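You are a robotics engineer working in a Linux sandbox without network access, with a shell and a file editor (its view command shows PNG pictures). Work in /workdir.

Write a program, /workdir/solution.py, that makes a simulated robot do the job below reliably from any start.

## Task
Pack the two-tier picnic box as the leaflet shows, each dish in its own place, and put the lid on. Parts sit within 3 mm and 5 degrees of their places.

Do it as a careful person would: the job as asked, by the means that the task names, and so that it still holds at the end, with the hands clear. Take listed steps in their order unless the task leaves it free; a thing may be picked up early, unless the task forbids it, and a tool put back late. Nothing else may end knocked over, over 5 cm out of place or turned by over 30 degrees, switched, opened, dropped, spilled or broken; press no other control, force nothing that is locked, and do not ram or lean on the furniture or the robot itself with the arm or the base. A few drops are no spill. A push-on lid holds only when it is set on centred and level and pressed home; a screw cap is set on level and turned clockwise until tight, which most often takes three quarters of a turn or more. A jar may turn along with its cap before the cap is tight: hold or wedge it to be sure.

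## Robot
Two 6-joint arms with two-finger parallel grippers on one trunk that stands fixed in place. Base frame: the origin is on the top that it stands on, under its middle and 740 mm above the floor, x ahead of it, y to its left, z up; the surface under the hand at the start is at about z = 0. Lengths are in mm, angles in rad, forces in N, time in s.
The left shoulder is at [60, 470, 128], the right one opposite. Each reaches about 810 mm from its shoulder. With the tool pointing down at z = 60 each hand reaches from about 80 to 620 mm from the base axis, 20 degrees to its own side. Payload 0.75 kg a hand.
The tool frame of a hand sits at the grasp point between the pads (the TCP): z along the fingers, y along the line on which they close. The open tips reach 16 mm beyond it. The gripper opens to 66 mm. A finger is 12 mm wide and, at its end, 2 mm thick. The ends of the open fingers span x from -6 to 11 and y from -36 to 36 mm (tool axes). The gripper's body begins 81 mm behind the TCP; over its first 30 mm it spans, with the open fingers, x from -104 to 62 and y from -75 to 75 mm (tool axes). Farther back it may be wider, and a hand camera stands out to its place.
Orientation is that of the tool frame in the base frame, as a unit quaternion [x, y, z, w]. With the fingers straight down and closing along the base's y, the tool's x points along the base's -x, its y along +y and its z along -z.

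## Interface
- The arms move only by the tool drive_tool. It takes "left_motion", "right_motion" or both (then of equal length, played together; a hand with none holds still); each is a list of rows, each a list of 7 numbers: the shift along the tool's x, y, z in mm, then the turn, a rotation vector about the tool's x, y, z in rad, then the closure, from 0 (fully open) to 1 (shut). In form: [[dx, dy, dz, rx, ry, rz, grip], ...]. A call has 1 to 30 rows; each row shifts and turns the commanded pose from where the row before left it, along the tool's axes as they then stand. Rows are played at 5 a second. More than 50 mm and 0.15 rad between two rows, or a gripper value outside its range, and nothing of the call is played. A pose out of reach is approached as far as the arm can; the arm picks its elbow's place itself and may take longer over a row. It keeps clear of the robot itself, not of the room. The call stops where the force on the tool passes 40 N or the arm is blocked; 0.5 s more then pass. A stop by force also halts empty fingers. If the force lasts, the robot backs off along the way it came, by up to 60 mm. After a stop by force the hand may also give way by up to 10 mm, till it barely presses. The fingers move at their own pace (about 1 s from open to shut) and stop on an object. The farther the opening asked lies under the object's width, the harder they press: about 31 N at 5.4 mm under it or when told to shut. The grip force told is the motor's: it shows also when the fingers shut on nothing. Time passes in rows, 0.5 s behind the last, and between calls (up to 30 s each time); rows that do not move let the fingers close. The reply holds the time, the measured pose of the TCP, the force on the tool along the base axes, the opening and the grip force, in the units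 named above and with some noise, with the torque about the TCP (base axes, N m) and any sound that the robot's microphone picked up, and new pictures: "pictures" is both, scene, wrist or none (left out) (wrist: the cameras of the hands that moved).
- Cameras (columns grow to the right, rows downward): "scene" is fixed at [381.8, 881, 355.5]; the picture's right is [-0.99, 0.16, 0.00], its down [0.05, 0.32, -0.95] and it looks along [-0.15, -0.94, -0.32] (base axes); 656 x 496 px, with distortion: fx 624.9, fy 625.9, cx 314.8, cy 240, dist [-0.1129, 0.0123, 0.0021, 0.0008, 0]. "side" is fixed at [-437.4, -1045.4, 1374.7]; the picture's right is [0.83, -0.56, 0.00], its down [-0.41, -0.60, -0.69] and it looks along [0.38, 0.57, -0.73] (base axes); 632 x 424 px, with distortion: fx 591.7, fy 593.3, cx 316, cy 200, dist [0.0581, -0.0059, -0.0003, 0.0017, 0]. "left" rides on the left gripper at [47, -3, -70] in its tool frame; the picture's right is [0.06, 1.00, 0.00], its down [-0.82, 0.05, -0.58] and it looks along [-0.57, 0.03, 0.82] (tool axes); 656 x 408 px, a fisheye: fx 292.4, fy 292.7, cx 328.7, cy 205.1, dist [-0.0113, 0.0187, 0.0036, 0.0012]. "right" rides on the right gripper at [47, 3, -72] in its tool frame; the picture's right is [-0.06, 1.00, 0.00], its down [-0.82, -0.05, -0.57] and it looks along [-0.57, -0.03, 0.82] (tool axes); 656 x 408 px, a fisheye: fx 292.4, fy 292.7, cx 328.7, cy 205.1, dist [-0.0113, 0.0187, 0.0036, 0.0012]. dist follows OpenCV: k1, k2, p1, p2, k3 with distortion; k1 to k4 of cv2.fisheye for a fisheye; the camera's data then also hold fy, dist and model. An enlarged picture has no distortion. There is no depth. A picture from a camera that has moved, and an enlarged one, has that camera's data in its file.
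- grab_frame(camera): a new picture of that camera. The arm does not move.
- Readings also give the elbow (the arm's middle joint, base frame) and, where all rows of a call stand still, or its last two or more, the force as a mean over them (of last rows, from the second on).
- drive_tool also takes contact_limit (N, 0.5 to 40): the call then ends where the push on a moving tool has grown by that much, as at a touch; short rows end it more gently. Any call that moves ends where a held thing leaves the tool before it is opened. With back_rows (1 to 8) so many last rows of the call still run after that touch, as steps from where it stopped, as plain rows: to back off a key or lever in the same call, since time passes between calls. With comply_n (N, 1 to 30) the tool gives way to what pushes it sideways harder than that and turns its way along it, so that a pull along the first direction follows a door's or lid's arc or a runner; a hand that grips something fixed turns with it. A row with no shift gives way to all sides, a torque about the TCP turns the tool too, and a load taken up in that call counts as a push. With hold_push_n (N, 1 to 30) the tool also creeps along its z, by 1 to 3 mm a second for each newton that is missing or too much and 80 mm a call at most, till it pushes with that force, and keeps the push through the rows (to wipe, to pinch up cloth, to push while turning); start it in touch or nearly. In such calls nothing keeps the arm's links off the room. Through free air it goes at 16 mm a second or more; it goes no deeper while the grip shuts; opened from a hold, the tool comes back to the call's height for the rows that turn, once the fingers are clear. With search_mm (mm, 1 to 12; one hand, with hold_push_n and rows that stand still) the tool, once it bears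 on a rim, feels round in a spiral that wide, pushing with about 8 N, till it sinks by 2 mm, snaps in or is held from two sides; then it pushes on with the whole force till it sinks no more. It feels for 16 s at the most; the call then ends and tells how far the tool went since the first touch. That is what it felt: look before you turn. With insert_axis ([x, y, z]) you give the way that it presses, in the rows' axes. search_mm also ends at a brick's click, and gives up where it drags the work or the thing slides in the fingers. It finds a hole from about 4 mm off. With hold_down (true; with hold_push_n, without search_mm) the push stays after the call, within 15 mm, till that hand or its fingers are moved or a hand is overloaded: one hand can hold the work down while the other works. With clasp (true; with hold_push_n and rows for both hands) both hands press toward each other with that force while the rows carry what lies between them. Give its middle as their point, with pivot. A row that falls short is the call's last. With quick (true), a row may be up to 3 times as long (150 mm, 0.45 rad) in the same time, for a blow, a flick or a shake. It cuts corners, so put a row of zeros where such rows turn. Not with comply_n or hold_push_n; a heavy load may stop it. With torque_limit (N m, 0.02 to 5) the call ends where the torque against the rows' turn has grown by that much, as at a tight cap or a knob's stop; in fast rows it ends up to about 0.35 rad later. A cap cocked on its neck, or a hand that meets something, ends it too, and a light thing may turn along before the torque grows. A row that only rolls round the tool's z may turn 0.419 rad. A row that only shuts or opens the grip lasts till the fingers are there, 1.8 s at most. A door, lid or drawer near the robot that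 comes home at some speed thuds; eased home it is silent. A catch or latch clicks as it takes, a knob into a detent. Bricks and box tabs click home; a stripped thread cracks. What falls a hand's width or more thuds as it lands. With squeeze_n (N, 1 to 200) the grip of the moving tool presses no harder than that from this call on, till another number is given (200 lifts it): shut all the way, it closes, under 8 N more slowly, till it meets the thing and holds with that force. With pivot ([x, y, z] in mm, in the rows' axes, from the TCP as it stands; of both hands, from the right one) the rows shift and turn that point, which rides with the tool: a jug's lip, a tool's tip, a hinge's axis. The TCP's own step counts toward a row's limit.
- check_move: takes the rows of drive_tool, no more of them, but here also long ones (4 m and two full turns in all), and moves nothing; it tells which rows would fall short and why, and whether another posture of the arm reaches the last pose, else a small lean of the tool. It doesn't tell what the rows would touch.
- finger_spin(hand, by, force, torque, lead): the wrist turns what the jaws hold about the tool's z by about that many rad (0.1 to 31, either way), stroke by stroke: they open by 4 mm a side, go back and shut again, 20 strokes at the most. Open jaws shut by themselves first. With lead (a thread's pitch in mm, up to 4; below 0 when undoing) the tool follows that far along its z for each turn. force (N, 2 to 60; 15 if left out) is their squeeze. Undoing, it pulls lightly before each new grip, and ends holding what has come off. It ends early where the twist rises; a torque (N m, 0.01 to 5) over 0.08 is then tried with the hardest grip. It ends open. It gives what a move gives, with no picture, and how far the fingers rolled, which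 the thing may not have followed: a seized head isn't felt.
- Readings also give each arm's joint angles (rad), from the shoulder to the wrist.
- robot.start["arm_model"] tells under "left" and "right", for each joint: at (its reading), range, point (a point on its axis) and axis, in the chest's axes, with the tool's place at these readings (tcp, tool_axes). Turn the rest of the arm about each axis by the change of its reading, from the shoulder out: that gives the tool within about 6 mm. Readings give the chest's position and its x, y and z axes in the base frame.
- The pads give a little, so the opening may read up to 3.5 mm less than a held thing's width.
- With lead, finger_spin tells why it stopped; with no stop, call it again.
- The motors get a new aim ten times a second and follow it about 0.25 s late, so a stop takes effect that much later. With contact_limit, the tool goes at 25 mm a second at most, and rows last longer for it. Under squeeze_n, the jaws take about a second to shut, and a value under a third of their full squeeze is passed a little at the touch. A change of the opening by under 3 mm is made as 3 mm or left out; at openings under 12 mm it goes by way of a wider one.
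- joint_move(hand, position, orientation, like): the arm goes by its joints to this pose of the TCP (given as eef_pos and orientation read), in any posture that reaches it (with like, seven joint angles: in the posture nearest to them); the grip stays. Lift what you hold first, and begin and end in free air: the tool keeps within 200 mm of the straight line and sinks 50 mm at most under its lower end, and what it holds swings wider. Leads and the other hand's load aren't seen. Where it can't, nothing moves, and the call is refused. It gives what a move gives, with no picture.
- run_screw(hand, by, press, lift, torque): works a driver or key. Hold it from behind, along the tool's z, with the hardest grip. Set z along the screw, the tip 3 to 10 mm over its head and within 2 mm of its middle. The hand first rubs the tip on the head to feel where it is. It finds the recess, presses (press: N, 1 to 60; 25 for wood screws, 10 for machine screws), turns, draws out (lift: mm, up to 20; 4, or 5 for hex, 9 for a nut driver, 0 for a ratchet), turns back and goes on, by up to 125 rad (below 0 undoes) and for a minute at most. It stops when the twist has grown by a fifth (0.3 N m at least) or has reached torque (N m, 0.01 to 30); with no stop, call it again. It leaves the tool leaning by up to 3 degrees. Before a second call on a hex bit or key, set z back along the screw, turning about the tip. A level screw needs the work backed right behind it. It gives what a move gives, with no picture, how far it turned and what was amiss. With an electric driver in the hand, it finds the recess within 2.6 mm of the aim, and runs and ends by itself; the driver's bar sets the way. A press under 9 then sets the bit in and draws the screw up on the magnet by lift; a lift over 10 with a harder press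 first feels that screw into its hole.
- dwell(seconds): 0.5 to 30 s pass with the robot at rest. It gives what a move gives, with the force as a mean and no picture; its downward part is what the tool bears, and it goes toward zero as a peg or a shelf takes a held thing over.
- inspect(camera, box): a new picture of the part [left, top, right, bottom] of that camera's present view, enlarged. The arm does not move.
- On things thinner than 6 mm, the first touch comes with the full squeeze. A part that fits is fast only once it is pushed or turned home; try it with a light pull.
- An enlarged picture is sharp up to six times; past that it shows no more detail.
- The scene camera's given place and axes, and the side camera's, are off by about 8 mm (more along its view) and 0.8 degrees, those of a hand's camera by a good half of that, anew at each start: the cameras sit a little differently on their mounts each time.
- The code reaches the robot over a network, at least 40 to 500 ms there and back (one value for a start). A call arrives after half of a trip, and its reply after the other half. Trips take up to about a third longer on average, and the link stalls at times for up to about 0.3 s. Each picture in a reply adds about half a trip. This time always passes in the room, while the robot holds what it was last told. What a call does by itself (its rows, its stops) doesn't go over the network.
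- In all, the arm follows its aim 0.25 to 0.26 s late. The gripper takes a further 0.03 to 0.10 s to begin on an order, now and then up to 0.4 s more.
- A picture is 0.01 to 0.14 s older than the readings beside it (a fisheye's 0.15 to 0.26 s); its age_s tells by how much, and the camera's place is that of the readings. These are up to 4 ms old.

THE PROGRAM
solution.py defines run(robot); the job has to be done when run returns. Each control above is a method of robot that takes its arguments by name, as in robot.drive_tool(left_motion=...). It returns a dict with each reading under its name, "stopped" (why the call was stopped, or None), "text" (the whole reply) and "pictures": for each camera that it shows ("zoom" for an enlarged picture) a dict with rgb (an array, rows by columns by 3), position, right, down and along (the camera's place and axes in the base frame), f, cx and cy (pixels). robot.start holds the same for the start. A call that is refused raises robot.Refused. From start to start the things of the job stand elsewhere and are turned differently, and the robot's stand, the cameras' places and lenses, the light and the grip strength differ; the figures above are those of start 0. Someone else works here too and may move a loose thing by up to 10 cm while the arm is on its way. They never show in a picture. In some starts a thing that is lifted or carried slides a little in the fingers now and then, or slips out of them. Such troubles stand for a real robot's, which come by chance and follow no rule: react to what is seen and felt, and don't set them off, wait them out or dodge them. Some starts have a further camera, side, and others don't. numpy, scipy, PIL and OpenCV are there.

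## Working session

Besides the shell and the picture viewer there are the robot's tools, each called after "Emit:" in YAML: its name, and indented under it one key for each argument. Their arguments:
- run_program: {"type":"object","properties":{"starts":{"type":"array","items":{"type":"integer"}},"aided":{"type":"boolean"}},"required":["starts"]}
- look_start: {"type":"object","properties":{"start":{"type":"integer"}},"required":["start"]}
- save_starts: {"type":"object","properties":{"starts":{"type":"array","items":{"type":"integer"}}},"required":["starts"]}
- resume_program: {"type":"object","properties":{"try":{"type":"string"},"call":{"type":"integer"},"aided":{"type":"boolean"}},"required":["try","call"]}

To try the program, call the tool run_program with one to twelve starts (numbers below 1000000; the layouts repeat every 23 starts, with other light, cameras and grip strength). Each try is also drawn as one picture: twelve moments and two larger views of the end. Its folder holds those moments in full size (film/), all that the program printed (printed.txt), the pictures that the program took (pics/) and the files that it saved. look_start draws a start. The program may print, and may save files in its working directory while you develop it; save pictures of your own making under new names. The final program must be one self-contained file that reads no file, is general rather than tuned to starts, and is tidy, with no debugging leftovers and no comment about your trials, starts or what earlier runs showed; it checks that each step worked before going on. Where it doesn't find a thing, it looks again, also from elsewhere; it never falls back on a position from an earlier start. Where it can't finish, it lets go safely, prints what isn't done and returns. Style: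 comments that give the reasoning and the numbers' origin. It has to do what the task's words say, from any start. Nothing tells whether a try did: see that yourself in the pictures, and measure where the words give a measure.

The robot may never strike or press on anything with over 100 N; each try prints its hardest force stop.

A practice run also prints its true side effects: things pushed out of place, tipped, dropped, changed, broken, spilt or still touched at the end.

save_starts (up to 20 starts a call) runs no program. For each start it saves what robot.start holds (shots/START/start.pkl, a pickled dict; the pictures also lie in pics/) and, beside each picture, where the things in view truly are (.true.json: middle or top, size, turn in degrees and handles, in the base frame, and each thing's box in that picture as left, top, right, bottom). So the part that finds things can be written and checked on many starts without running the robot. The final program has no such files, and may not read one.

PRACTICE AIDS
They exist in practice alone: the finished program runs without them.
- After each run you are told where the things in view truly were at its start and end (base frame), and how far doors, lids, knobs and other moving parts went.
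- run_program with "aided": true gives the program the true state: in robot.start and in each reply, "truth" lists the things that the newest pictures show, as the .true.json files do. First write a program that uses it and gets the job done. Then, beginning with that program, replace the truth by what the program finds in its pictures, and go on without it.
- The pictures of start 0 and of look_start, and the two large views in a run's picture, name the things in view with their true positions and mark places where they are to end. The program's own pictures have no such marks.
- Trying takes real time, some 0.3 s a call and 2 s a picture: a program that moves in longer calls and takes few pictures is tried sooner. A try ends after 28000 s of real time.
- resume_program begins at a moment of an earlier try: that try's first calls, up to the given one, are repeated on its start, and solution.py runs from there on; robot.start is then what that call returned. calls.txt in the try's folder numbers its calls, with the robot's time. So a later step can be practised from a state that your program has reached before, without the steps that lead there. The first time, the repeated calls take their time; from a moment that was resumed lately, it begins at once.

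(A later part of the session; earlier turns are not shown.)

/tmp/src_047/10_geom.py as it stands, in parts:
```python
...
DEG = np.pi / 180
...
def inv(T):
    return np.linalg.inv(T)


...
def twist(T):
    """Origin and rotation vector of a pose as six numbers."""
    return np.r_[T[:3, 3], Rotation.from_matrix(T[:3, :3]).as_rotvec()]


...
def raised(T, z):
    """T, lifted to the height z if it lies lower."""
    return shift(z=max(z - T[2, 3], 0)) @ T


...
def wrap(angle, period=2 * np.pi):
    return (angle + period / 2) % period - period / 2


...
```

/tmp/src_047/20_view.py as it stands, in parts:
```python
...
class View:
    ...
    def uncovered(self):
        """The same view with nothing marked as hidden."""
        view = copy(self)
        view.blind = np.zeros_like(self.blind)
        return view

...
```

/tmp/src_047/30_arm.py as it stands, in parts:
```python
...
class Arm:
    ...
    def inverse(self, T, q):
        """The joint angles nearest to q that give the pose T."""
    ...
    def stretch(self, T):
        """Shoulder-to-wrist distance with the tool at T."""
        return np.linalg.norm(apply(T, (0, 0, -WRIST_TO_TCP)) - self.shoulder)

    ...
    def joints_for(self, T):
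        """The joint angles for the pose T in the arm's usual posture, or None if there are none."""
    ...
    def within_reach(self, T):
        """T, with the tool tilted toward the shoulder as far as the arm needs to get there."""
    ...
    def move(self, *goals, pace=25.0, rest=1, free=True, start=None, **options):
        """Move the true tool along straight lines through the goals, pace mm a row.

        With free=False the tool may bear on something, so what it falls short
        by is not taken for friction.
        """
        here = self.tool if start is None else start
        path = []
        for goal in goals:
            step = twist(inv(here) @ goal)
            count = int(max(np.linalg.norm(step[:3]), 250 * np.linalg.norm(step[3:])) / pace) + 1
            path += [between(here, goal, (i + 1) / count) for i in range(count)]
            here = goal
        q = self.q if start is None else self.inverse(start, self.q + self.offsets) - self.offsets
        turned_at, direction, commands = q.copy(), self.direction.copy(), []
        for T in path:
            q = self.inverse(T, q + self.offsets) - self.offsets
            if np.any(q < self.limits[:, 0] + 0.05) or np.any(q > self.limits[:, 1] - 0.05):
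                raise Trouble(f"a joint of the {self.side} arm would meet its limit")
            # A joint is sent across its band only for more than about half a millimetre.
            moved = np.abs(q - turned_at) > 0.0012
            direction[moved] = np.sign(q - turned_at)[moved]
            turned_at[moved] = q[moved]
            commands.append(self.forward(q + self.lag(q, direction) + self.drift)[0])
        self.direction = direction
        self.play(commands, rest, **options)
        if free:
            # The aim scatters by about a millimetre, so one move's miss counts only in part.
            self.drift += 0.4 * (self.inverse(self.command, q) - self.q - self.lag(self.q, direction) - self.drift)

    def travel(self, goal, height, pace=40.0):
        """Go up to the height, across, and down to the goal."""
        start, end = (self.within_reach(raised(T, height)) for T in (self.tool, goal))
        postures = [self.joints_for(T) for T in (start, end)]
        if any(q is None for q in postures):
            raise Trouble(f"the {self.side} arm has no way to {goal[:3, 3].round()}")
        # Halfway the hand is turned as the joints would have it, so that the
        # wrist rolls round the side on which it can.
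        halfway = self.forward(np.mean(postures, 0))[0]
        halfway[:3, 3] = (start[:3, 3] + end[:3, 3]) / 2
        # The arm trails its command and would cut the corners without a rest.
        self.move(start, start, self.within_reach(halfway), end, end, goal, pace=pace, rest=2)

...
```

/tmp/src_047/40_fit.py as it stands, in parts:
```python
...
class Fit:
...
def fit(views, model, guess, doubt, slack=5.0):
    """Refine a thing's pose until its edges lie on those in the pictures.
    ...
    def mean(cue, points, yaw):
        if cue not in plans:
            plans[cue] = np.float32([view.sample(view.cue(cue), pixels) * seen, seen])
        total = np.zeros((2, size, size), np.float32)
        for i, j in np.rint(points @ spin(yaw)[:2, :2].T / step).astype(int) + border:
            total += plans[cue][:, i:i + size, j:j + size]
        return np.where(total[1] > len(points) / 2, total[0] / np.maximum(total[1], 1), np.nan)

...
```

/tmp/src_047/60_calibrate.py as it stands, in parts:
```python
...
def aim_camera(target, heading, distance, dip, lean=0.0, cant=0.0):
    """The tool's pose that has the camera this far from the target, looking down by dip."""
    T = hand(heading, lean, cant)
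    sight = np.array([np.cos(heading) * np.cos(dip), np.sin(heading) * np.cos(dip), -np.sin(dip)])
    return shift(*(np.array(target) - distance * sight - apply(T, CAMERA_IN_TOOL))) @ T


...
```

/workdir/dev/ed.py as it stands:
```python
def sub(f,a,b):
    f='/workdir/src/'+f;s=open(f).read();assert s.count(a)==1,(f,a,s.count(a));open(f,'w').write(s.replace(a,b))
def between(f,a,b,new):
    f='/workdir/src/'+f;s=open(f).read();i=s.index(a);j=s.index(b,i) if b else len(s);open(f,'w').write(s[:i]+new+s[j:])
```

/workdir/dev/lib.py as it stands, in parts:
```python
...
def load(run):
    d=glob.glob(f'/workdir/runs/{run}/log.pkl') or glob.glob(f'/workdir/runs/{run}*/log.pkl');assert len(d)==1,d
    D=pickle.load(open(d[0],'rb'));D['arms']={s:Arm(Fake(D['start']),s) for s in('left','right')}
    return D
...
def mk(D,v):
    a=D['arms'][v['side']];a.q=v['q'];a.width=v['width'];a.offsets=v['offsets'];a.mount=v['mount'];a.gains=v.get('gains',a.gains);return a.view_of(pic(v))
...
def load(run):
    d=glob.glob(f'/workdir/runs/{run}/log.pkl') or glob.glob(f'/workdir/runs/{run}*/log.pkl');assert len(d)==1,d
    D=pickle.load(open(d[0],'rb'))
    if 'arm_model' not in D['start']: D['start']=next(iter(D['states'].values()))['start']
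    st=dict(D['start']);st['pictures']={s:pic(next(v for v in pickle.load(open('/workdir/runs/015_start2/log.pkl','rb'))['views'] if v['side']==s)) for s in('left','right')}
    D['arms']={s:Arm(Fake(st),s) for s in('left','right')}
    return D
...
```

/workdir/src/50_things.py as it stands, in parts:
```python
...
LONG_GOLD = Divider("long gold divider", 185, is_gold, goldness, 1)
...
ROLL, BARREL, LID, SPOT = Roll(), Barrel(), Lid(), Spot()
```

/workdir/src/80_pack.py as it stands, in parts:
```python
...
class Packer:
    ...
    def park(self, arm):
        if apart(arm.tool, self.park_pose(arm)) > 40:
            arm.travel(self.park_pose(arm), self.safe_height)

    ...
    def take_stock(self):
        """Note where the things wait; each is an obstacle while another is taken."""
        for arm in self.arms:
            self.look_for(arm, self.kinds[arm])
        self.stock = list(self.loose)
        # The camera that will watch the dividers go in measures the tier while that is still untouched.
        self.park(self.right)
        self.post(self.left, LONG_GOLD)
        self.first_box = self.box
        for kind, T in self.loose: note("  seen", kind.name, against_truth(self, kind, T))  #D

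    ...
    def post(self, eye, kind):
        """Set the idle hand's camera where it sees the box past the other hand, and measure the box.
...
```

Emit:
run_program:
  starts: [101,102,103,104,105,106,107,108,109,110,111]
  aided: true

```text
start 101: the program ran to its end; ended at 1180 s after 611 calls; force stops 0; side effects: none; picture: runs/051_start101/film.png
truly, at the start (base frame, mm): red tier middle [385.0, -223.0, 29.0], turned -89.0 degrees; black lid middle [121.0, 227.0, 21.0], turned -90.0 degrees; long gold divider middle [167.0, 12.0, 25.0], turned -91.0 degrees; short gold divider middle [207.0, 12.0, 25.0], turned -91.0 degrees; green divider middle [127.0, 13.0, 25.0], turned -91.0 degrees; black bean cup middle [256.0, -153.0, 17.0], turned 89.0 degrees; green bean cup middle [101.0, -247.0, 17.0], turned 68.0 degrees; potato salad cup middle [208.0, -276.0, 17.0], turned 119.0 degrees; carrot salad cup middle [90.0, -331.0, 17.0], turned 85.0 degrees; rice barrel middle [333.0, 237.0, 19.0], turned -75.0 degrees; rice barrel middle [319.0, 311.0, 19.0], turned -82.0 degrees; rice barrel middle [304.0, 384.0, 19.0], turned -77.0 degrees; sushi roll middle [415.0, 232.0, 18.0], turned 101.0 degrees; sushi roll middle [402.0, 295.0, 18.0], turned 171.0 degrees; sushi roll middle [390.0, 358.0, 18.0], turned -119.0 degrees; sushi roll middle [377.0, 421.0, 18.0], turned -49.0 degrees
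truly, at the end (base frame, mm): red tier middle [340.0, 1.0, 75.0], turned -90.0 degrees; black lid middle [340.0, 0.0, 120.0], turned -90.0 degrees; long gold divider middle [340.0, 0.0, 24.0], turned -90.0 degrees; short gold divider middle [341.0, 0.0, 24.0], turned 180.0 degrees; green divider middle [340.0, 1.0, 76.0], turned -90.0 degrees; black bean cup middle [303.0, 47.0, 22.0], turned 66.0 degrees; green bean cup middle [303.0, -47.0, 22.0], turned 23.0 degrees; potato salad cup middle [377.0, 47.0, 22.0], turned 97.0 degrees; carrot salad cup middle [379.0, -47.0, 22.0], turned 18.0 degrees; rice barrel middle [301.0, -57.0, 72.0], turned -90.0 degrees; rice barrel middle [303.0, 1.0, 72.0], turned -90.0 degrees; rice barrel middle [301.0, 58.0, 72.0], turned -90.0 degrees; sushi roll middle [378.0, -65.0, 71.0], turned -160.0 degrees; sushi roll middle [377.0, -22.0, 71.0], turned 179.0 degrees; sushi roll middle [376.0, 23.0, 71.0], turned -126.0 degrees; sushi roll middle [378.0, 67.0, 71.0], turned -131.0 degrees
rice barrel: it is not where it was
The box is packed and its lid is on.

start 102: the program ran to its end; ended at 1063 s after 566 calls; force stops 0; side effects: none; picture: runs/051_start102/film.png
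truly, at the start (base frame, mm): red tier middle [351.0, -260.0, 29.0], turned -109.0 degrees; black lid middle [81.0, 236.0, 21.0], turned -88.0 degrees; long gold divider middle [143.0, 11.0, 25.0], turned -77.0 degrees; short gold divider middle [182.0, 20.0, 25.0], turned -77.0 degrees; green divider middle [104.0, 3.0, 25.0], turned -77.0 degrees; black bean cup middle [180.0, -157.0, 17.0], turned 72.0 degrees; green bean cup middle [87.0, -213.0, 17.0], turned 61.0 degrees; potato salad cup middle [192.0, -286.0, 17.0], turned 100.0 degrees; carrot salad cup middle [98.0, -303.0, 17.0], turned 129.0 degrees; rice barrel middle [310.0, 238.0, 19.0], turned -89.0 degrees; rice barrel middle [314.0, 313.0, 19.0], turned -96.0 degrees; rice barrel middle [318.0, 388.0, 19.0], turned -91.0 degrees; sushi roll middle [388.0, 213.0, 18.0], turned 87.0 degrees; sushi roll middle [392.0, 277.0, 18.0], turned 157.0 degrees; sushi roll middle [395.0, 341.0, 18.0], turned -133.0 degrees; sushi roll middle [398.0, 405.0, 18.0], turned -63.0 degrees
truly, at the end (base frame, mm): red tier middle [340.0, 1.0, 75.0], turned -90.0 degrees; black lid middle [340.0, 1.0, 120.0], turned -90.0 degrees; long gold divider middle [340.0, 1.0, 24.0], turned -90.0 degrees; short gold divider middle [339.0, 1.0, 24.0], turned 180.0 degrees; green divider middle [340.0, 1.0, 76.0], turned -90.0 degrees; black bean cup middle [302.0, 48.0, 22.0], turned 14.0 degrees; green bean cup middle [302.0, -46.0, 22.0], turned 8.0 degrees; potato salad cup middle [377.0, 49.0, 22.0], turned 106.0 degrees; carrot salad cup middle [377.0, -46.0, 22.0], turned 62.0 degrees; rice barrel middle [301.0, -58.0, 72.0], turned -90.0 degrees; rice barrel middle [302.0, 0.0, 72.0], turned -90.0 degrees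; rice barrel middle [301.0, 60.0, 72.0], turned -90.0 degrees; sushi roll middle [377.0, -67.0, 71.0], turned -160.0 degrees; sushi roll middle [376.0, -21.0, 71.0], turned 172.0 degrees; sushi roll middle [377.0, 24.0, 71.0], turned -171.0 degrees; sushi roll middle [377.0, 69.0, 71.0], turned -147.0 degrees
The box is packed and its lid is on.

start 103: the program ran to its end; ended at 950 s after 559 calls; force stops 0; side effects: none; picture: runs/051_start103/film.png
truly, at the start (base frame, mm): red tier middle [338.0, -257.0, 29.0], turned -82.0 degrees; black lid middle [113.0, 223.0, 21.0], turned -80.0 degrees; long gold divider middle [153.0, -13.0, 25.0], turned -88.0 degrees; short gold divider middle [193.0, -12.0, 25.0], turned -88.0 degrees; green divider middle [113.0, -14.0, 25.0], turned -88.0 degrees; black bean cup middle [199.0, -157.0, 17.0], turned 82.0 degrees; green bean cup middle [152.0, -314.0, 17.0], turned 93.0 degrees; potato salad cup middle [118.0, -228.0, 17.0], turned 85.0 degrees; carrot salad cup middle [308.0, -412.0, 17.0], turned 105.0 degrees; rice barrel middle [308.0, 225.0, 19.0], turned -91.0 degrees; rice barrel middle [315.0, 299.0, 19.0], turned -98.0 degrees; rice barrel middle [322.0, 374.0, 19.0], turned -93.0 degrees; sushi roll middle [385.0, 197.0, 18.0], turned 85.0 degrees; sushi roll middle [391.0, 260.0, 18.0], turned 155.0 degrees; sushi roll middle [397.0, 324.0, 18.0], turned -135.0 degrees; sushi roll middle [403.0, 388.0, 18.0], turned -65.0 degrees
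truly, at the end (base frame, mm): red tier middle [340.0, 1.0, 75.0], turned -90.0 degrees; black lid middle [340.0, 0.0, 119.0], turned -90.0 degrees; long gold divider middle [339.0, 0.0, 24.0], turned -90.0 degrees; short gold divider middle [339.0, 0.0, 24.0], turned 180.0 degrees; green divider middle [340.0, 1.0, 76.0], turned -90.0 degrees; black bean cup middle [302.0, 48.0, 22.0], turned 67.0 degrees; green bean cup middle [301.0, -47.0, 22.0], turned 65.0 degrees; potato salad cup middle [376.0, 48.0, 22.0], turned 41.0 degrees; carrot salad cup middle [376.0, -47.0, 22.0], turned 157.0 degrees; rice barrel middle [302.0, -58.0, 72.0], turned -90.0 degrees; rice barrel middle [301.0, 0.0, 72.0], turned -90.0 degrees; rice barrel middle [302.0, 59.0, 72.0], turned -90.0 degrees; sushi roll middle [376.0, -67.0, 71.0], turned -161.0 degrees; sushi roll middle [378.0, -22.0, 71.0], turned 169.0 degrees; sushi roll middle [378.0, 24.0, 71.0], turned -173.0 degrees; sushi roll middle [378.0, 67.0, 71.0], turned -138.0 degrees
The box is packed and its lid is on.

start 104: the program ran to its end; ended at 928 s after 549 calls; force stops 0; side effects: none; picture: runs/051_start104/film.png
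truly, at the start (base frame, mm): red tier middle [381.0, -266.0, 29.0], turned -98.0 degrees; black lid middle [121.0, 240.0, 21.0], turned -84.0 degrees; long gold divider middle [162.0, 20.0, 25.0], turned -93.0 degrees; short gold divider middle [202.0, 17.0, 25.0], turned -93.0 degrees; green divider middle [122.0, 22.0, 25.0], turned -93.0 degrees; black bean cup middle [140.0, -164.0, 17.0], turned 67.0 degrees; green bean cup middle [117.0, -330.0, 17.0], turned 59.0 degrees; potato salad cup middle [236.0, -186.0, 17.0], turned 114.0 degrees; carrot salad cup middle [202.0, -367.0, 17.0], turned 72.0 degrees; rice barrel middle [300.0, 238.0, 19.0], turned -95.0 degrees; rice barrel middle [312.0, 312.0, 19.0], turned -102.0 degrees; rice barrel middle [323.0, 386.0, 19.0], turned -97.0 degrees; sushi roll middle [375.0, 205.0, 18.0], turned 81.0 degrees; sushi roll middle [385.0, 268.0, 18.0], turned 151.0 degrees; sushi roll middle [395.0, 332.0, 18.0], turned -139.0 degrees; sushi roll middle [405.0, 395.0, 18.0], turned -69.0 degrees
truly, at the end (base frame, mm): red tier middle [339.0, 2.0, 75.0], turned -90.0 degrees; black lid middle [339.0, 2.0, 119.0], turned -90.0 degrees; long gold divider middle [340.0, 1.0, 24.0], turned -90.0 degrees; short gold divider middle [340.0, 1.0, 24.0], turned 180.0 degrees; green divider middle [339.0, 2.0, 76.0], turned -90.0 degrees; black bean cup middle [303.0, 49.0, 22.0], turned -2.0 degrees; green bean cup middle [301.0, -46.0, 22.0], turned -2.0 degrees; potato salad cup middle [378.0, 49.0, 22.0], turned 78.0 degrees; carrot salad cup middle [377.0, -47.0, 22.0], turned 42.0 degrees; rice barrel middle [301.0, -57.0, 72.0], turned -90.0 degrees; rice barrel middle [301.0, 2.0, 72.0], turned -91.0 degrees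; rice barrel middle [301.0, 60.0, 72.0], turned -90.0 degrees; sushi roll middle [377.0, -65.0, 71.0], turned -159.0 degrees; sushi roll middle [376.0, -20.0, 71.0], turned 130.0 degrees; sushi roll middle [377.0, 24.0, 71.0], turned -169.0 degrees; steel rice tray middle [349.0, 306.0, 6.0], turned -99.0 degrees
The box is packed and its lid is on.

start 105: the program ran to its end; ended at 1196 s after 651 calls; force stops 0; side effects: none; picture: runs/051_start105/film.png
truly, at the start (base frame, mm): red tier middle [354.0, -263.0, 29.0], turned -104.0 degrees; black lid middle [139.0, 250.0, 21.0], turned -96.0 degrees; long gold divider middle [152.0, 9.0, 25.0], turned -70.0 degrees; short gold divider middle [189.0, 22.0, 25.0], turned -70.0 degrees; green divider middle [114.0, -4.0, 25.0], turned -70.0 degrees; black bean cup middle [200.0, -150.0, 17.0], turned 69.0 degrees; green bean cup middle [105.0, -221.0, 17.0], turned 81.0 degrees; potato salad cup middle [185.0, -255.0, 17.0], turned 65.0 degrees; carrot salad cup middle [136.0, -351.0, 17.0], turned 109.0 degrees; rice barrel middle [294.0, 188.0, 19.0], turned -86.0 degrees; rice barrel middle [295.0, 263.0, 19.0], turned -93.0 degrees; rice barrel middle [296.0, 338.0, 19.0], turned -88.0 degrees; sushi roll middle [373.0, 167.0, 18.0], turned 90.0 degrees; sushi roll middle [374.0, 231.0, 18.0], turned 160.0 degrees; sushi roll middle [374.0, 295.0, 18.0], turned -130.0 degrees; sushi roll middle [375.0, 359.0, 18.0], turned -60.0 degrees
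truly, at the end (base frame, mm): red tier middle [339.0, 1.0, 75.0], turned -90.0 degrees; black lid middle [338.0, 1.0, 119.0], turned -90.0 degrees; long gold divider middle [339.0, 0.0, 24.0], turned -90.0 degrees; short gold divider middle [339.0, 0.0, 24.0], turned 180.0 degrees; green divider middle [339.0, 1.0, 76.0], turned -90.0 degrees; black bean cup middle [302.0, 47.0, 22.0], turned 9.0 degrees; green bean cup middle [302.0, -46.0, 22.0], turned 28.0 degrees; potato salad cup middle [378.0, 48.0, 22.0], turned 27.0 degrees; carrot salad cup middle [376.0, -47.0, 22.0], turned 59.0 degrees; rice barrel middle [300.0, -56.0, 72.0], turned -91.0 degrees; rice barrel middle [301.0, 0.0, 72.0], turned -90.0 degrees; rice barrel middle [301.0, 59.0, 72.0], turned -90.0 degrees; sushi roll middle [376.0, -65.0, 71.0], turned -144.0 degrees; sushi roll middle [377.0, -22.0, 71.0], turned 172.0 degrees; sushi roll middle [377.0, 23.0, 71.0], turned -129.0 degrees; sushi roll middle [378.0, 67.0, 71.0], turned -129.0 degrees
The box is packed and its lid is on.

start 106: the program ran to its end; ended at 1313 s after 617 calls; force stops 0; side effects: none; picture: runs/051_start106/film.png
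truly, at the start (base frame, mm): red tier middle [357.0, -244.0, 29.0], turned -88.0 degrees; black lid middle [169.0, 258.0, 21.0], turned -89.0 degrees; long gold divider middle [127.0, 6.0, 25.0], turned -99.0 degrees; short gold divider middle [166.0, 0.0, 25.0], turned -99.0 degrees; green divider middle [87.0, 12.0, 25.0], turned -99.0 degrees; black bean cup middle [125.0, -139.0, 17.0], turned 61.0 degrees; green bean cup middle [93.0, -308.0, 17.0], turned 112.0 degrees; potato salad cup middle [211.0, -276.0, 17.0], turned 89.0 degrees; carrot salad cup middle [219.0, -363.0, 17.0], turned 99.0 degrees; rice barrel middle [333.0, 217.0, 19.0], turned -83.0 degrees; rice barrel middle [329.0, 292.0, 19.0], turned -90.0 degrees; rice barrel middle [325.0, 367.0, 19.0], turned -85.0 degrees; sushi roll middle [413.0, 200.0, 18.0], turned 93.0 degrees; sushi roll middle [410.0, 264.0, 18.0], turned 163.0 degrees; sushi roll middle [406.0, 328.0, 18.0], turned -127.0 degrees; sushi roll middle [403.0, 392.0, 18.0], turned -57.0 degrees
truly, at the end (base frame, mm): red tier middle [340.0, 0.0, 75.0], turned -90.0 degrees; black lid middle [340.0, 0.0, 120.0], turned -90.0 degrees; long gold divider middle [339.0, 1.0, 24.0], turned -90.0 degrees; short gold divider middle [339.0, 0.0, 24.0], turned 180.0 degrees; green divider middle [340.0, 1.0, 76.0], turned -90.0 degrees; black bean cup middle [301.0, 48.0, 22.0], turned -14.0 degrees; green bean cup middle [302.0, -47.0, 22.0], turned 65.0 degrees; carrot salad cup middle [376.0, -48.0, 22.0], turned 77.0 degrees; rice barrel middle [301.0, -58.0, 72.0], turned -90.0 degrees; rice barrel middle [301.0, 1.0, 72.0], turned -90.0 degrees; rice barrel middle [301.0, 59.0, 72.0], turned -90.0 degrees; sushi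 roll middle [377.0, -67.0, 71.0], turned -154.0 degrees; sushi roll middle [376.0, -22.0, 71.0], turned 170.0 degrees; sushi roll middle [376.0, 23.0, 71.0], turned -134.0 degrees; sushi roll middle [377.0, 67.0, 71.0], turned -135.0 degrees; steel rice tray middle [366.0, 294.0, 6.0], turned -87.0 degrees
potato salad cup: it is not where it was
green bean cup: the right arm was stopped: stopped in row 3 (right hand): the held thing left the tool; the commanded pose is now the measured one
The box is packed and its lid is on.

start 107: the program ran to its end; ended at 1087 s after 652 calls; force stops 0; side effects: none; picture: runs/051_start107/film.png
truly, at the start (base frame, mm): red tier middle [350.0, -242.0, 29.0], turned -94.0 degrees; black lid middle [97.0, 243.0, 21.0], turned -74.0 degrees; long gold divider middle [184.0, -3.0, 25.0], turned -84.0 degrees; short gold divider middle [223.0, 1.0, 25.0], turned -84.0 degrees; green divider middle [144.0, -7.0, 25.0], turned -84.0 degrees; black bean cup middle [147.0, -163.0, 17.0], turned 121.0 degrees; green bean cup middle [129.0, -253.0, 17.0], turned 97.0 degrees; potato salad cup middle [213.0, -289.0, 17.0], turned 70.0 degrees; carrot salad cup middle [263.0, -460.0, 17.0], turned 53.0 degrees; rice barrel middle [333.0, 244.0, 19.0], turned -91.0 degrees; rice barrel middle [339.0, 319.0, 19.0], turned -98.0 degrees; rice barrel middle [345.0, 394.0, 19.0], turned -93.0 degrees; sushi roll middle [410.0, 217.0, 18.0], turned 85.0 degrees; sushi roll middle [415.0, 281.0, 18.0], turned 155.0 degrees; sushi roll middle [421.0, 344.0, 18.0], turned -135.0 degrees; sushi roll middle [426.0, 408.0, 18.0], turned -65.0 degrees
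truly, at the end (base frame, mm): red tier middle [341.0, 0.0, 75.0], turned -90.0 degrees; black lid middle [341.0, -1.0, 119.0], turned -90.0 degrees; long gold divider middle [341.0, 0.0, 24.0], turned -90.0 degrees; short gold divider middle [342.0, 0.0, 24.0], turned 180.0 degrees; green divider middle [341.0, -1.0, 76.0], turned -90.0 degrees; black bean cup middle [304.0, 48.0, 22.0], turned 83.0 degrees; green bean cup middle [304.0, -47.0, 22.0], turned 51.0 degrees; potato salad cup middle [379.0, 48.0, 22.0], turned 78.0 degrees; carrot salad cup middle [378.0, -47.0, 22.0], turned 55.0 degrees; rice barrel middle [303.0, -58.0, 72.0], turned -89.0 degrees; rice barrel middle [303.0, 0.0, 72.0], turned -90.0 degrees; rice barrel middle [302.0, 58.0, 72.0], turned -90.0 degrees; sushi roll middle [377.0, -67.0, 71.0], turned -163.0 degrees; sushi roll middle [378.0, -22.0, 71.0], turned 129.0 degrees; sushi roll middle [379.0, 22.0, 71.0], turned -173.0 degrees; steel rice tray middle [376.0, 316.0, 6.0], turned -95.0 degrees
black bean cup: the right arm was stopped: stopped in row 10 (right hand): the held thing left the tool; the commanded pose is now the measured one
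The box is packed and its lid is on.

start 108: the program ran to its end; ended at 940 s after 576 calls; force stops 0; side effects: none; picture: runs/051_start108/film.png
truly, at the start (base frame, mm): red tier middle [348.0, -270.0, 29.0], turned -99.0 degrees; black lid middle [143.0, 249.0, 21.0], turned -67.0 degrees; long gold divider middle [176.0, -2.0, 25.0], turned -82.0 degrees; short gold divider middle [215.0, 4.0, 25.0], turned -82.0 degrees; green divider middle [136.0, -8.0, 25.0], turned -82.0 degrees; black bean cup middle [142.0, -156.0, 17.0], turned 73.0 degrees; green bean cup middle [168.0, -318.0, 17.0], turned 117.0 degrees; potato salad cup middle [200.0, -242.0, 17.0], turned 90.0 degrees; carrot salad cup middle [299.0, -440.0, 17.0], turned 78.0 degrees; rice barrel middle [338.0, 240.0, 19.0], turned -84.0 degrees; rice barrel middle [336.0, 315.0, 19.0], turned -91.0 degrees; rice barrel middle [333.0, 390.0, 19.0], turned -86.0 degrees; sushi roll middle [418.0, 222.0, 18.0], turned 92.0 degrees; sushi roll middle [416.0, 286.0, 18.0], turned 162.0 degrees; sushi roll middle [414.0, 349.0, 18.0], turned -128.0 degrees; sushi roll middle [412.0, 413.0, 18.0], turned -58.0 degrees
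truly, at the end (base frame, mm): red tier middle [340.0, 0.0, 75.0], turned -90.0 degrees; black lid middle [341.0, 0.0, 120.0], turned -90.0 degrees; long gold divider middle [340.0, 0.0, 24.0], turned -90.0 degrees; short gold divider middle [340.0, 1.0, 24.0], turned 180.0 degrees; green divider middle [340.0, 0.0, 76.0], turned -90.0 degrees; black bean cup middle [303.0, 49.0, 22.0], turned 2.0 degrees; green bean cup middle [302.0, -47.0, 22.0], turned 95.0 degrees; potato salad cup middle [379.0, 49.0, 22.0], turned 54.0 degrees; carrot salad cup middle [378.0, -47.0, 22.0], turned 71.0 degrees; rice barrel middle [302.0, -57.0, 72.0], turned -90.0 degrees; rice barrel middle [302.0, 1.0, 72.0], turned -91.0 degrees; rice barrel middle [303.0, 59.0, 72.0], turned -90.0 degrees; sushi roll middle [377.0, -65.0, 71.0], turned -152.0 degrees; sushi roll middle [379.0, -22.0, 71.0], turned 169.0 degrees; sushi roll middle [379.0, 22.0, 71.0], turned -165.0 degrees; sushi roll middle [378.0, 66.0, 71.0], turned -138.0 degrees
The box is packed and its lid is on.

start 109: the program ran to its end; ended at 933 s after 561 calls; force stops 0; side effects: none; picture: runs/051_start109/film.png
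truly, at the start (base frame, mm): red tier middle [380.0, -281.0, 29.0], turned -99.0 degrees; black lid middle [166.0, 269.0, 21.0], turned -107.0 degrees; long gold divider middle [135.0, -39.0, 25.0], turned -96.0 degrees; short gold divider middle [175.0, -44.0, 25.0], turned -96.0 degrees; green divider middle [95.0, -35.0, 25.0], turned -96.0 degrees; black bean cup middle [200.0, -160.0, 17.0], turned 90.0 degrees; green bean cup middle [193.0, -314.0, 17.0], turned 84.0 degrees; potato salad cup middle [110.0, -191.0, 17.0], turned 93.0 degrees; carrot salad cup middle [237.0, -413.0, 17.0], turned 119.0 degrees; rice barrel middle [340.0, 234.0, 19.0], turned -85.0 degrees; rice barrel middle [339.0, 309.0, 19.0], turned -92.0 degrees; rice barrel middle [337.0, 384.0, 19.0], turned -87.0 degrees; sushi roll middle [420.0, 215.0, 18.0], turned 91.0 degrees; sushi roll middle [419.0, 279.0, 18.0], turned 161.0 degrees; sushi roll middle [417.0, 343.0, 18.0], turned -129.0 degrees; sushi roll middle [416.0, 407.0, 18.0], turned -59.0 degrees
truly, at the end (base frame, mm): red tier middle [339.0, 0.0, 75.0], turned -90.0 degrees; black lid middle [339.0, 1.0, 119.0], turned -90.0 degrees; long gold divider middle [340.0, 0.0, 24.0], turned -90.0 degrees; short gold divider middle [340.0, 0.0, 24.0], turned 180.0 degrees; green divider middle [339.0, 1.0, 76.0], turned -90.0 degrees; black bean cup middle [302.0, 48.0, 22.0], turned 30.0 degrees; green bean cup middle [301.0, -47.0, 22.0], turned 62.0 degrees; potato salad cup middle [377.0, 48.0, 22.0], turned 33.0 degrees; carrot salad cup middle [375.0, -47.0, 22.0], turned 105.0 degrees; rice barrel middle [302.0, -57.0, 72.0], turned -90.0 degrees; rice barrel middle [301.0, 1.0, 72.0], turned -90.0 degrees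; rice barrel middle [301.0, 59.0, 72.0], turned -90.0 degrees; sushi roll middle [376.0, -67.0, 71.0], turned -157.0 degrees; sushi roll middle [376.0, -23.0, 71.0], turned 169.0 degrees; sushi roll middle [377.0, 23.0, 71.0], turned -167.0 degrees; sushi roll middle [376.0, 67.0, 71.0], turned -141.0 degrees
The box is packed and its lid is on.

start 110: the program ran to its end; ended at 91 s after 41 calls; force stops 0; side effects: none; picture: runs/051_start110/film.png
truly, at the start (base frame, mm): red tier middle [354.0, -281.0, 29.0], turned -77.0 degrees; black lid middle [120.0, 229.0, 21.0], turned -89.0 degrees; long gold divider middle [170.0, -20.0, 25.0], turned -80.0 degrees; short gold divider middle [209.0, -13.0, 25.0], turned -80.0 degrees; green divider middle [131.0, -27.0, 25.0], turned -80.0 degrees; black bean cup middle [149.0, -169.0, 17.0], turned 85.0 degrees; green bean cup middle [109.0, -259.0, 17.0], turned 123.0 degrees; potato salad cup middle [211.0, -257.0, 17.0], turned 88.0 degrees; carrot salad cup middle [268.0, -469.0, 17.0], turned 112.0 degrees; rice barrel middle [322.0, 223.0, 19.0], turned -92.0 degrees; rice barrel middle [329.0, 297.0, 19.0], turned -99.0 degrees; rice barrel middle [337.0, 372.0, 19.0], turned -94.0 degrees; sushi roll middle [398.0, 194.0, 18.0], turned 84.0 degrees; sushi roll middle [405.0, 257.0, 18.0], turned 154.0 degrees; sushi roll middle [411.0, 321.0, 18.0], turned -136.0 degrees; sushi roll middle [418.0, 385.0, 18.0], turned -66.0 degrees
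truly, at the end (base frame, mm): red tier middle [354.0, -281.0, 29.0], turned -77.0 degrees; black lid middle [120.0, 229.0, 21.0], turned -89.0 degrees; long gold divider middle [170.0, -20.0, 25.0], turned -80.0 degrees; short gold divider middle [209.0, -13.0, 25.0], turned -80.0 degrees; green divider middle [131.0, -27.0, 25.0], turned -80.0 degrees; black bean cup middle [149.0, -169.0, 17.0], turned 85.0 degrees; green bean cup middle [109.0, -259.0, 17.0], turned 123.0 degrees; potato salad cup middle [211.0, -257.0, 17.0], turned 88.0 degrees; carrot salad cup middle [268.0, -469.0, 17.0], turned 112.0 degrees; rice barrel middle [322.0, 223.0, 19.0], turned -92.0 degrees; rice barrel middle [329.0, 297.0, 19.0], turned -99.0 degrees; rice barrel middle [337.0, 372.0, 19.0], turned -94.0 degrees; sushi roll middle [398.0, 194.0, 18.0], turned 84.0 degrees; sushi roll middle [405.0, 257.0, 18.0], turned 154.0 degrees; sushi roll middle [411.0, 321.0, 18.0], turned -136.0 degrees; sushi roll middle [418.0, 385.0, 18.0], turned -66.0 degrees
Not done: the left arm has no way to [215. 117. 252.]. Still to pack: rice barrel, rice barrel, rice barrel, sushi roll, sushi roll, sushi roll, sushi roll, lid, long gold divider, short gold divider, green divider, potato salad cup, carrot salad cup, black bean cup, green bean cup, red tier.

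start 111: the program ran to its end; ended at 1039 s after 558 calls; force stops 0; side effects: none; picture: runs/051_start111/film.png
truly, at the start (base frame, mm): red tier middle [338.0, -237.0, 29.0], turned -97.0 degrees; black lid middle [157.0, 231.0, 21.0], turned -95.0 degrees; long gold divider middle [150.0, -18.0, 25.0], turned -109.0 degrees; short gold divider middle [188.0, -31.0, 25.0], turned -109.0 degrees; green divider middle [112.0, -5.0, 25.0], turned -109.0 degrees; black bean cup middle [191.0, -161.0, 17.0], turned 96.0 degrees; green bean cup middle [188.0, -316.0, 17.0], turned 104.0 degrees; potato salad cup middle [107.0, -159.0, 17.0], turned 80.0 degrees; carrot salad cup middle [194.0, -446.0, 17.0], turned 82.0 degrees; rice barrel middle [318.0, 240.0, 19.0], turned -83.0 degrees; rice barrel middle [314.0, 315.0, 19.0], turned -90.0 degrees; rice barrel middle [309.0, 390.0, 19.0], turned -85.0 degrees; sushi roll middle [398.0, 224.0, 18.0], turned 93.0 degrees; sushi roll middle [395.0, 288.0, 18.0], turned 163.0 degrees; sushi roll middle [391.0, 352.0, 18.0], turned -127.0 degrees; sushi roll middle [387.0, 416.0, 18.0], turned -57.0 degrees
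truly, at the end (base frame, mm): red tier middle [340.0, 0.0, 75.0], turned -90.0 degrees; black lid middle [340.0, 0.0, 119.0], turned -90.0 degrees; long gold divider middle [341.0, 0.0, 24.0], turned -90.0 degrees; short gold divider middle [341.0, 0.0, 24.0], turned 180.0 degrees; green divider middle [340.0, 0.0, 76.0], turned -90.0 degrees; black bean cup middle [304.0, 48.0, 22.0], turned 36.0 degrees; green bean cup middle [303.0, -47.0, 22.0], turned 104.0 degrees; potato salad cup middle [379.0, 46.0, 22.0], turned 26.0 degrees; carrot salad cup middle [378.0, -48.0, 22.0], turned 82.0 degrees; rice barrel middle [301.0, -58.0, 72.0], turned -90.0 degrees; rice barrel middle [302.0, 0.0, 72.0], turned -91.0 degrees; rice barrel middle [301.0, 58.0, 72.0], turned -90.0 degrees; sushi roll middle [376.0, -67.0, 71.0], turned -155.0 degrees; sushi roll middle [378.0, -22.0, 71.0], turned 170.0 degrees; sushi roll middle [378.0, 22.0, 71.0], turned -144.0 degrees; sushi roll middle [379.0, 66.0, 71.0], turned -139.0 degrees
sushi roll: it is not where it was
The box is packed and its lid is on.
```

```bash
cd /workdir && cat runs/051_start110/notes.txt | cut -c1-120 | sed -n '1p;$p'; cat > dev/t77.py <<'EOF'
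exec(open('dev/lib.py').read())
for r in ('051_start110','051_start109','051_start108'):
    D=load(r);a=D['arms']['left'];v=[v for v in D['views'] if v['side']=='left' and v['call']<42][-1]
    a.offsets,a.mount,a.q=v['offsets'],v['mount'],v['q'];box=D['views'][-1]['box'] if r.endswith('110') else D['states']['ready']['packer']['box']
    print(r,'box',box[:3,3],'offsets',a.offsets/DEG,'\n limits',a.limits.T.tolist())
    for name,T in(('now',a.tool),('post',aim_camera((*box[:2,3],62),-45*DEG,330,42*DEG,36*DEG))):
        T=a.within_reach(raised(T,99))
        try: q=wrap(a.inverse(T,a.zero))
        except Trouble as e: q=e
        print(' ',name,T[:3,3],a.stretch(T),q,a.q)
EOF
python3 dev/t77.py; grep -n "def aim_camera" -A16 src/*.py; cat src/60_calibrate.py | sed -n 1,45p
```

```text
[32,v13] calibrated [331.7   0.1  -1.6] 14 2.5
[32,v13] calibrated [331.7   0.1  -1.6] 14 2.5
051_start110 box [331.69   0.06   0.  ] offsets [ 2.52  0.91 -1.02 -5.75  2.07 -0.07] 
 limits [[-3.05433, -1.81514, 0.03491, -3.05433, -1.8326, -3.05433], [3.05433, 1.22173, 3.10669, 3.05433, 2.19911, 3.05433]]
  now [437.52 189.18 256.85] 591.3654797662766 [0.58 0.58 0.63 0.16 2.05 0.64] [0.53 0.56 0.65 0.26 2.01 0.64]
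  post [215.09 116.65 252.19] 399.9223551492197 [ 1.31 -0.26  1.9  -0.36  0.98  0.65] [0.53 0.56 0.65 0.26 2.01 0.64]
051_start109 box [336.64   0.45   0.35] offsets [ 1.14 -0.13  0.26 -2.43 -0.28 -1.25] 
 limits [[-3.05433, -1.81514, 0.03491, -3.05433, -1.8326, -3.05433], [3.05433, 1.22173, 3.10669, 3.05433, 2.19911, 3.05433]]
  now [437.15 193.78 256.97] 588.2068669936554 [0.57 0.55 0.68 0.16 2.03 0.62] [0.55 0.55 0.67 0.21 2.03 0.64]
  post [220.05 117.04 252.19] 400.58128231033663 [ 1.29 -0.26  1.89 -0.35  0.97  0.63] [0.55 0.55 0.67 0.21 2.03 0.64]
051_start108 box [331.41   2.18   0.92] offsets [ 1.89  0.12  0.07 -5.28  2.36 -2.9 ] 
 limits [[-3.05433, -1.81514, 0.03491, -3.05433, -1.8326, -3.05433], [3.05433, 1.22173, 3.10669, 3.05433, 2.19911, 3.05433]]
  now [438.81 190.98 257.88] 590.70356097534 [0.57 0.57 0.64 0.17 2.04 0.63] [0.54 0.57 0.64 0.26 2.   0.68]
  post [214.82 118.78 252.19] 398.4403405711148 [ 1.31 -0.27  1.9  -0.36  0.98  0.65] [0.54 0.57 0.64 0.26 2.   0.68]
src/60_calibrate.py:9:def aim_camera(target, heading, distance, dip, lean=0.0, cant=0.0):
src/60_calibrate.py-10-    """The tool's pose that has the camera this far from the target, looking down by dip."""
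src/60_calibrate.py-11-    T = hand(heading, lean, cant)
src/60_calibrate.py-12-    sight = np.array([np.cos(heading) * np.cos(dip), np.sin(heading) * np.cos(dip), -np.sin(dip)])
src/60_calibrate.py-13-    return shift(*(np.array(target) - distance * sight - apply(T, CAMERA_IN_TOOL))) @ T
src/60_calibrate.py-14-
src/60_calibrate.py-15-
src/60_calibrate.py-16-# Heading (toward the other arm), distance, dip, lean and cant of the views. The
src/60_calibrate.py-17-# turns and leans are what tells the joints' errors apart.
src/60_calibrate.py-18-CALIBRATION_VIEWS = [(0, 210, 62, 0, 0), (-25, 190, 58, 5, 15), (45, 170, 60, 0, -10),
src/60_calibrate.py-19-                     (90, 200, 58, 15, 0), (130, 210, 58, 0, -15), (90, 170, 70, -8, 12),
src/60_calibrate.py-20-                     (60, 250, 48, 25, 0), (30, 190, 72, -10, 10)]
src/60_calibrate.py-21-# How far off the joints' zeros (rad) and the camera's mount (mm, rad) tend to be:
src/60_calibrate.py-22-# the 2 to 6 degrees by which the tool is misread come from the wrist.
src/60_calibrate.py-23-CALIBRATION_DOUBT = np.array([0.02, 0.01, 0.01, 0.05, 0.05, 0.05, 4, 4, 7, 0.008, 0.008, 0.008])
src/60_calibrate.py-24-
src/60_calibrate.py-25-

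# ---------------------------------------------------------------------------
# Calibration
# ---------------------------------------------------------------------------

CAMERA_IN_TOOL = (47, 0, -72)


def aim_camera(target, heading, distance, dip, lean=0.0, cant=0.0):
    """The tool's pose that has the camera this far from the target, looking down by dip."""
    T = hand(heading, lean, cant)
    sight = np.array([np.cos(heading) * np.cos(dip), np.sin(heading) * np.cos(dip), -np.sin(dip)])
    return shift(*(np.array(target) - distance * sight - apply(T, CAMERA_IN_TOOL))) @ T


# Heading (toward the other arm), distance, dip, lean and cant of the views. The
# turns and leans are what tells the joints' errors apart.
CALIBRATION_VIEWS = [(0, 210, 62, 0, 0), (-25, 190, 58, 5, 15), (45, 170, 60, 0, -10),
                     (90, 200, 58, 15, 0), (130, 210, 58, 0, -15), (90, 170, 70, -8, 12),
                     (60, 250, 48, 25, 0), (30, 190, 72, -10, 10)]
# How far off the joints' zeros (rad) and the camera's mount (mm, rad) tend to be:
# the 2 to 6 degrees by which the tool is misread come from the wrist.
CALIBRATION_DOUBT = np.array([0.02, 0.01, 0.01, 0.05, 0.05, 0.05, 4, 4, 7, 0.008, 0.008, 0.008])


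def solve_calibration(arms, sightings):
    """Fit the arms' errors so that all sightings (arm, view, fit) show the tier in one place.

    Returns that place, each arm's errors, and by how many standard deviations each sighting disagrees.
    """
    # Edges are found to about 0.3 pixels; 0.2 mm and 0.5 mrad stay unexplained in any case.
    floor = np.diag([0.2] * 3 + [5e-4] * 3) ** 2
    weights = [np.linalg.cholesky(inv(0.3 ** 2 * f.covariance + floor)).T for _, _, f in sightings]
    in_camera = [inv(view.pose) @ f.pose for _, view, f in sightings]

    def unpack(x):
        errors = x[3:].reshape(len(arms), -1) * CALIBRATION_DOUBT
        return flat(x[0], x[1], 0, x[2]), {arm: (e[:6], pose(e[6:9], e[9:])) for arm, e in zip(arms, errors)}

    def misses(x):
        tier, errors = unpack(x)
        return np.concatenate([x[3:]] + [
            weight @ twist(inv(arm.true_camera(view.q, view.stated, *errors[arm]) @ seen) @ tier)
            for (arm, view, _), weight, seen in zip(sightings, weights, in_camera)])
```

```bash
cd /workdir && cat > /tmp/p.py <<'EOF'
exec(open('/workdir/dev/ed.py').read())
sub('30_arm.py','''        postures = [self.joints_for(T) for T in (start, end)]
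        if any(q is None for q in postures):
            raise''','''        postures = [self.inverse(start, self.q + self.offsets), self.joints_for(end)]
        if postures[1] is None:
            raise''')
sub('30_arm.py','''        turned_at, direction, commands = q.copy(), self.direction.copy(), []
''','''        turned_at, direction, commands = q.copy(), self.direction.copy(), []
        # A joint that has come to rest within the margin to its limit must still be able to leave.
        low, high = np.minimum(self.limits[:, 0] + 0.05, q - 0.01), np.maximum(self.limits[:, 1] - 0.05, q + 0.01)
''')
sub('30_arm.py','if np.any(q < self.limits[:, 0] + 0.05) or np.any(q > self.limits[:, 1] - 0.05):','if np.any(q < low) or np.any(q > high):')
sub('80_pack.py','''        self.park(self.right)
        self.post(self.left, LONG_GOLD)
        self.first_box = self.box
''','''        with suppress(Trouble):     # the calibration's measure does nearly as well
            self.park(self.right)
            self.post(self.left, LONG_GOLD)
            self.first_box = self.box
''')
EOF
python3 /tmp/p.py; grep -n "start=" src/*.py; python3 dev/t74.py 051; python3 dev/t64.py 051_start10,051_start111 | cut -c1-100,135-; grep -c unsettled runs/051*/notes.txt | tr '\n' ' ' | sed 's#runs/051_start##g;s#/notes.txt##g'; echo; for s in 101 102 103 104 105 106 107 108 109 111; do echo "$s: $(grep -c 'result' runs/051_start$s/notes.txt) placings; $(grep shifted runs/051_start$s/notes.txt | cut -d']' -f2 | sed -E 's/.*\[//' | awk '{printf "%s,%s ",$1,$2}')"; done
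```

```text
src/30_arm.py:186:    def move(self, *goals, pace=25.0, rest=1, free=True, start=None, **options):
('barrel', 'L') 30 down [ 0.06  0.05 -1.16] [0.37 0.36 0.92] result [-0.44  0.14] [0.66 0.6 ] slope 1.14 result-down [-0.5   0.09] [0.49 0.46] unsettled 0.07
('cup', 'R') 40 down [ 0.05  0.04 -0.33] [0.51 0.55 0.77] result [-0.08  0.03] [0.78 0.79] slope 0.89 result-down [-0.13 -0.01] [0.54 0.7 ] unsettled 0.15
('roll', 'L') 40 down [ 0.15  0.18 -0.78] [0.35 0.41 0.78] result [0.05 0.04] [0.63 0.69] slope 0.90 result-down [-0.1  -0.13] [0.53 0.6 ] unsettled 0.15
potato sal -47.5 n10 meas [-0.3  0.4  0.2] true [0.  0.4] [0.7 0.9] m-t [-0.3  0.1] [0.3 0.5] eye [ 
carrot sal  47.5 n10 meas [-0.  -0.4  0.2] true [ 0.  -0.6] [0.5 0.9] m-t [-0.   0.2] [0.4 0.5] eye .5
black bean -47.5 n10 meas [-0.1  0.3  0. ] true [-0.2  0. ] [0.5 0.4] m-t [0.1 0.3] [0.3 0.3] eye [ 
green bean  47.5 n10 meas [-0.1 -0.1  0.1] true [-0.1 -0.4] [0.6 0.6] m-t [0.  0.4] [0.4 0.4] eye [ 
rice barre    58 n10 meas [-0.1 -0.6 -0.3] true [ 0.1 -1. ] [0.6 0.7] m-t [-0.2  0.4] [0.3 0.4] eye .8
rice barre     0 n10 meas [-0.1 -0.5 -0.3] true [-0.  -0.7] [0.5 0.7] m-t [-0.1  0.2] [0.3 0.3] eye .5
rice barre   -58 n10 meas [-0.3 -0.6 -0.3] true [-0.2 -0.9] [0.7 0.7] m-t [-0.1  0.3] [0.4 0.4] eye .8
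sushi roll    66 n10 meas [ 0.1 -0.3  0.2] true [ 0.6 -0.6] [0.6 0.7] m-t [-0.5  0.3] [0.3 0.2] eye .8
sushi roll    22 n10 meas [-0.2 -0.1  0.4] true [ 0.4 -0.2] [0.5 0.8] m-t [-0.6  0.1] [0.5 0.5] eye .8
sushi roll   -22 n10 meas [-0.4  0.   0.3] true [-0.1  0.2] [0.4 0.9] m-t [-0.3 -0.2] [0.3 0.5] eye .6
sushi roll   -66 n10 meas [-0. -0.  0.] true [-0.4  0.4] [0.8 0.7] m-t [ 0.4 -0.4] [0.6 0.3] eye [-4
101:2 102:0 103:0 104:0 105:7 106:3 107:1 108:3 109:3 110:0 111:1 
101: 19 placings; -0.5,3. -0.5,3. -0.5,3. -0.7,2. -0.7,2. -0.8,1.8 -0.9,0.2 -0.9,-0.5 -0.8,-0.6 -0.6,-0.7 0.8,0.1 0.8,0.1 
102: 20 placings; -0.2,0.6 
103: 21 placings; -0.2,1.3 -0.2,1.3 -0.2,1.3 -0.2,1.3 -0.5,0.5 -0.5,0.5 -0.5,0. 
104: 19 placings; -1.1,-0.8 -1.1,-0.8 -1.2,-0.7 -0.6,0.4 -0.2,0.7 0.1,1. 0.,0.6 
105: 22 placings; -0.,1.7 -0.1,1.7 -0.1,1.7 -0.1,1.7 -0.2,1. -0.5,-0.2 
106: 18 placings; -0.5,0.2 
107: 21 placings; -0.4,1.3 -0.4,1.2 -0.4,1.2 -0.5,1.2 -0.6,0.8 -0.8,0.2 -0.8,0.2 -0.9,-0.2 -0.9,-0.2 -0.8,-0.4 -0.5,-0.4 1.,0.2 
108: 19 placings; 0.5,1.8 0.2,1.3 -0.7,0.3 -0.9,-0.2 -0.8,-0.1 -0.6,-0. 0.,0.4 
109: 18 placings; -1.5,-0.8 -1.4,-0.7 -1.2,0.3 -0.6,1.4 -0.5,1.5 -0.6,1.4 -0.7,1. -0.6,0.9 -0.5,-0. 
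111: 18 placings; -1.9,-0.4 -1.7,0.1 -1.6,0.3 -1.6,0.3 -1.6,0.3 -1.1,0.7 -0.6,0.9 -0.6,0.9 -0.6,0.9 -0.5,0.9 0.3,0.3 
```

```bash
cd /workdir && cat > /tmp/p.py <<'EOF'
exec(open('/workdir/dev/ed.py').read())
sub('30_arm.py','free=True, start=None, **options','free=True, **options')
sub('30_arm.py','''        here = self.tool if start is None else start
        path = []
''','''        here, path = self.tool, []
''')
sub('30_arm.py','''        q = self.q if start is None else self.inverse(start, self.q + self.offsets) - self.offsets
''','''        q = self.q
''')
EOF
python3 /tmp/p.py; cat > dev/t78.py <<'EOF'
exec(open('dev/lib.py').read())
from multiprocessing import Pool
SQ=[(1,1,1),(1,.9,1),(1.03,.93,1.03),(1.04,.9,1.04),(1.06,.86,1.06)]
def one(r):
    D=load(r);out=[];k=BARREL
    for v in [v for v in D['views'] if v['tag']==k.name and v['held'] is not None and v['picture'].get('model')=='fisheye'][:3]:
        w=mk(D,v).uncovered();g=v['tool']@v['held'];row=[]
        for s in SQ:
            k.squash=s
            f=fit([w],k.held_edges,g,k.play);t=twist(inv(g)@f.pose);row.append((t[1],t[2],t[4]/DEG,f.count,f.share))
        out.append((row,v['width']))
    return out
if __name__=='__main__':
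    R=sum(Pool(6).map(one,[d.split('/')[-1] for d in sorted(glob.glob(f'/workdir/runs/{sys.argv[1]}*'))]),[])
    A=np.array([r[0] for r in R]);print(len(A),'width',np.percentile([r[1] for r in R],(0,50,100)))
    for i,s in enumerate(SQ): print('  ',s,A[:,i].mean(0).round(1),A[:,i].std(0).round(1))
EOF
python3 dev/t78.py 05
```

```text
66 width [29.8 30.1 30.6]
   (1, 1, 1) [ 0.3 -0.9  1.2 25.2  0.5] [0.4 0.8 0.5 1.9 0. ]
   (1, 0.9, 1) [ 0.1  0.3  0.1 25.3  0.5] [0.4 0.8 0.5 1.7 0. ]
   (1.03, 0.93, 1.03) [ 0.1 -1.7  1.3 26.7  0.5] [0.4 0.8 0.5 2.3 0. ]
   (1.04, 0.9, 1.04) [-0.1 -2.4  1.7 23.5  0.4] [0.7 0.9 0.5 1.5 0. ]
   (1.06, 0.86, 1.06) [-0.5 -3.9  2.6 22.2  0.4] [1.3 0.8 0.4 1.6 0. ]
```

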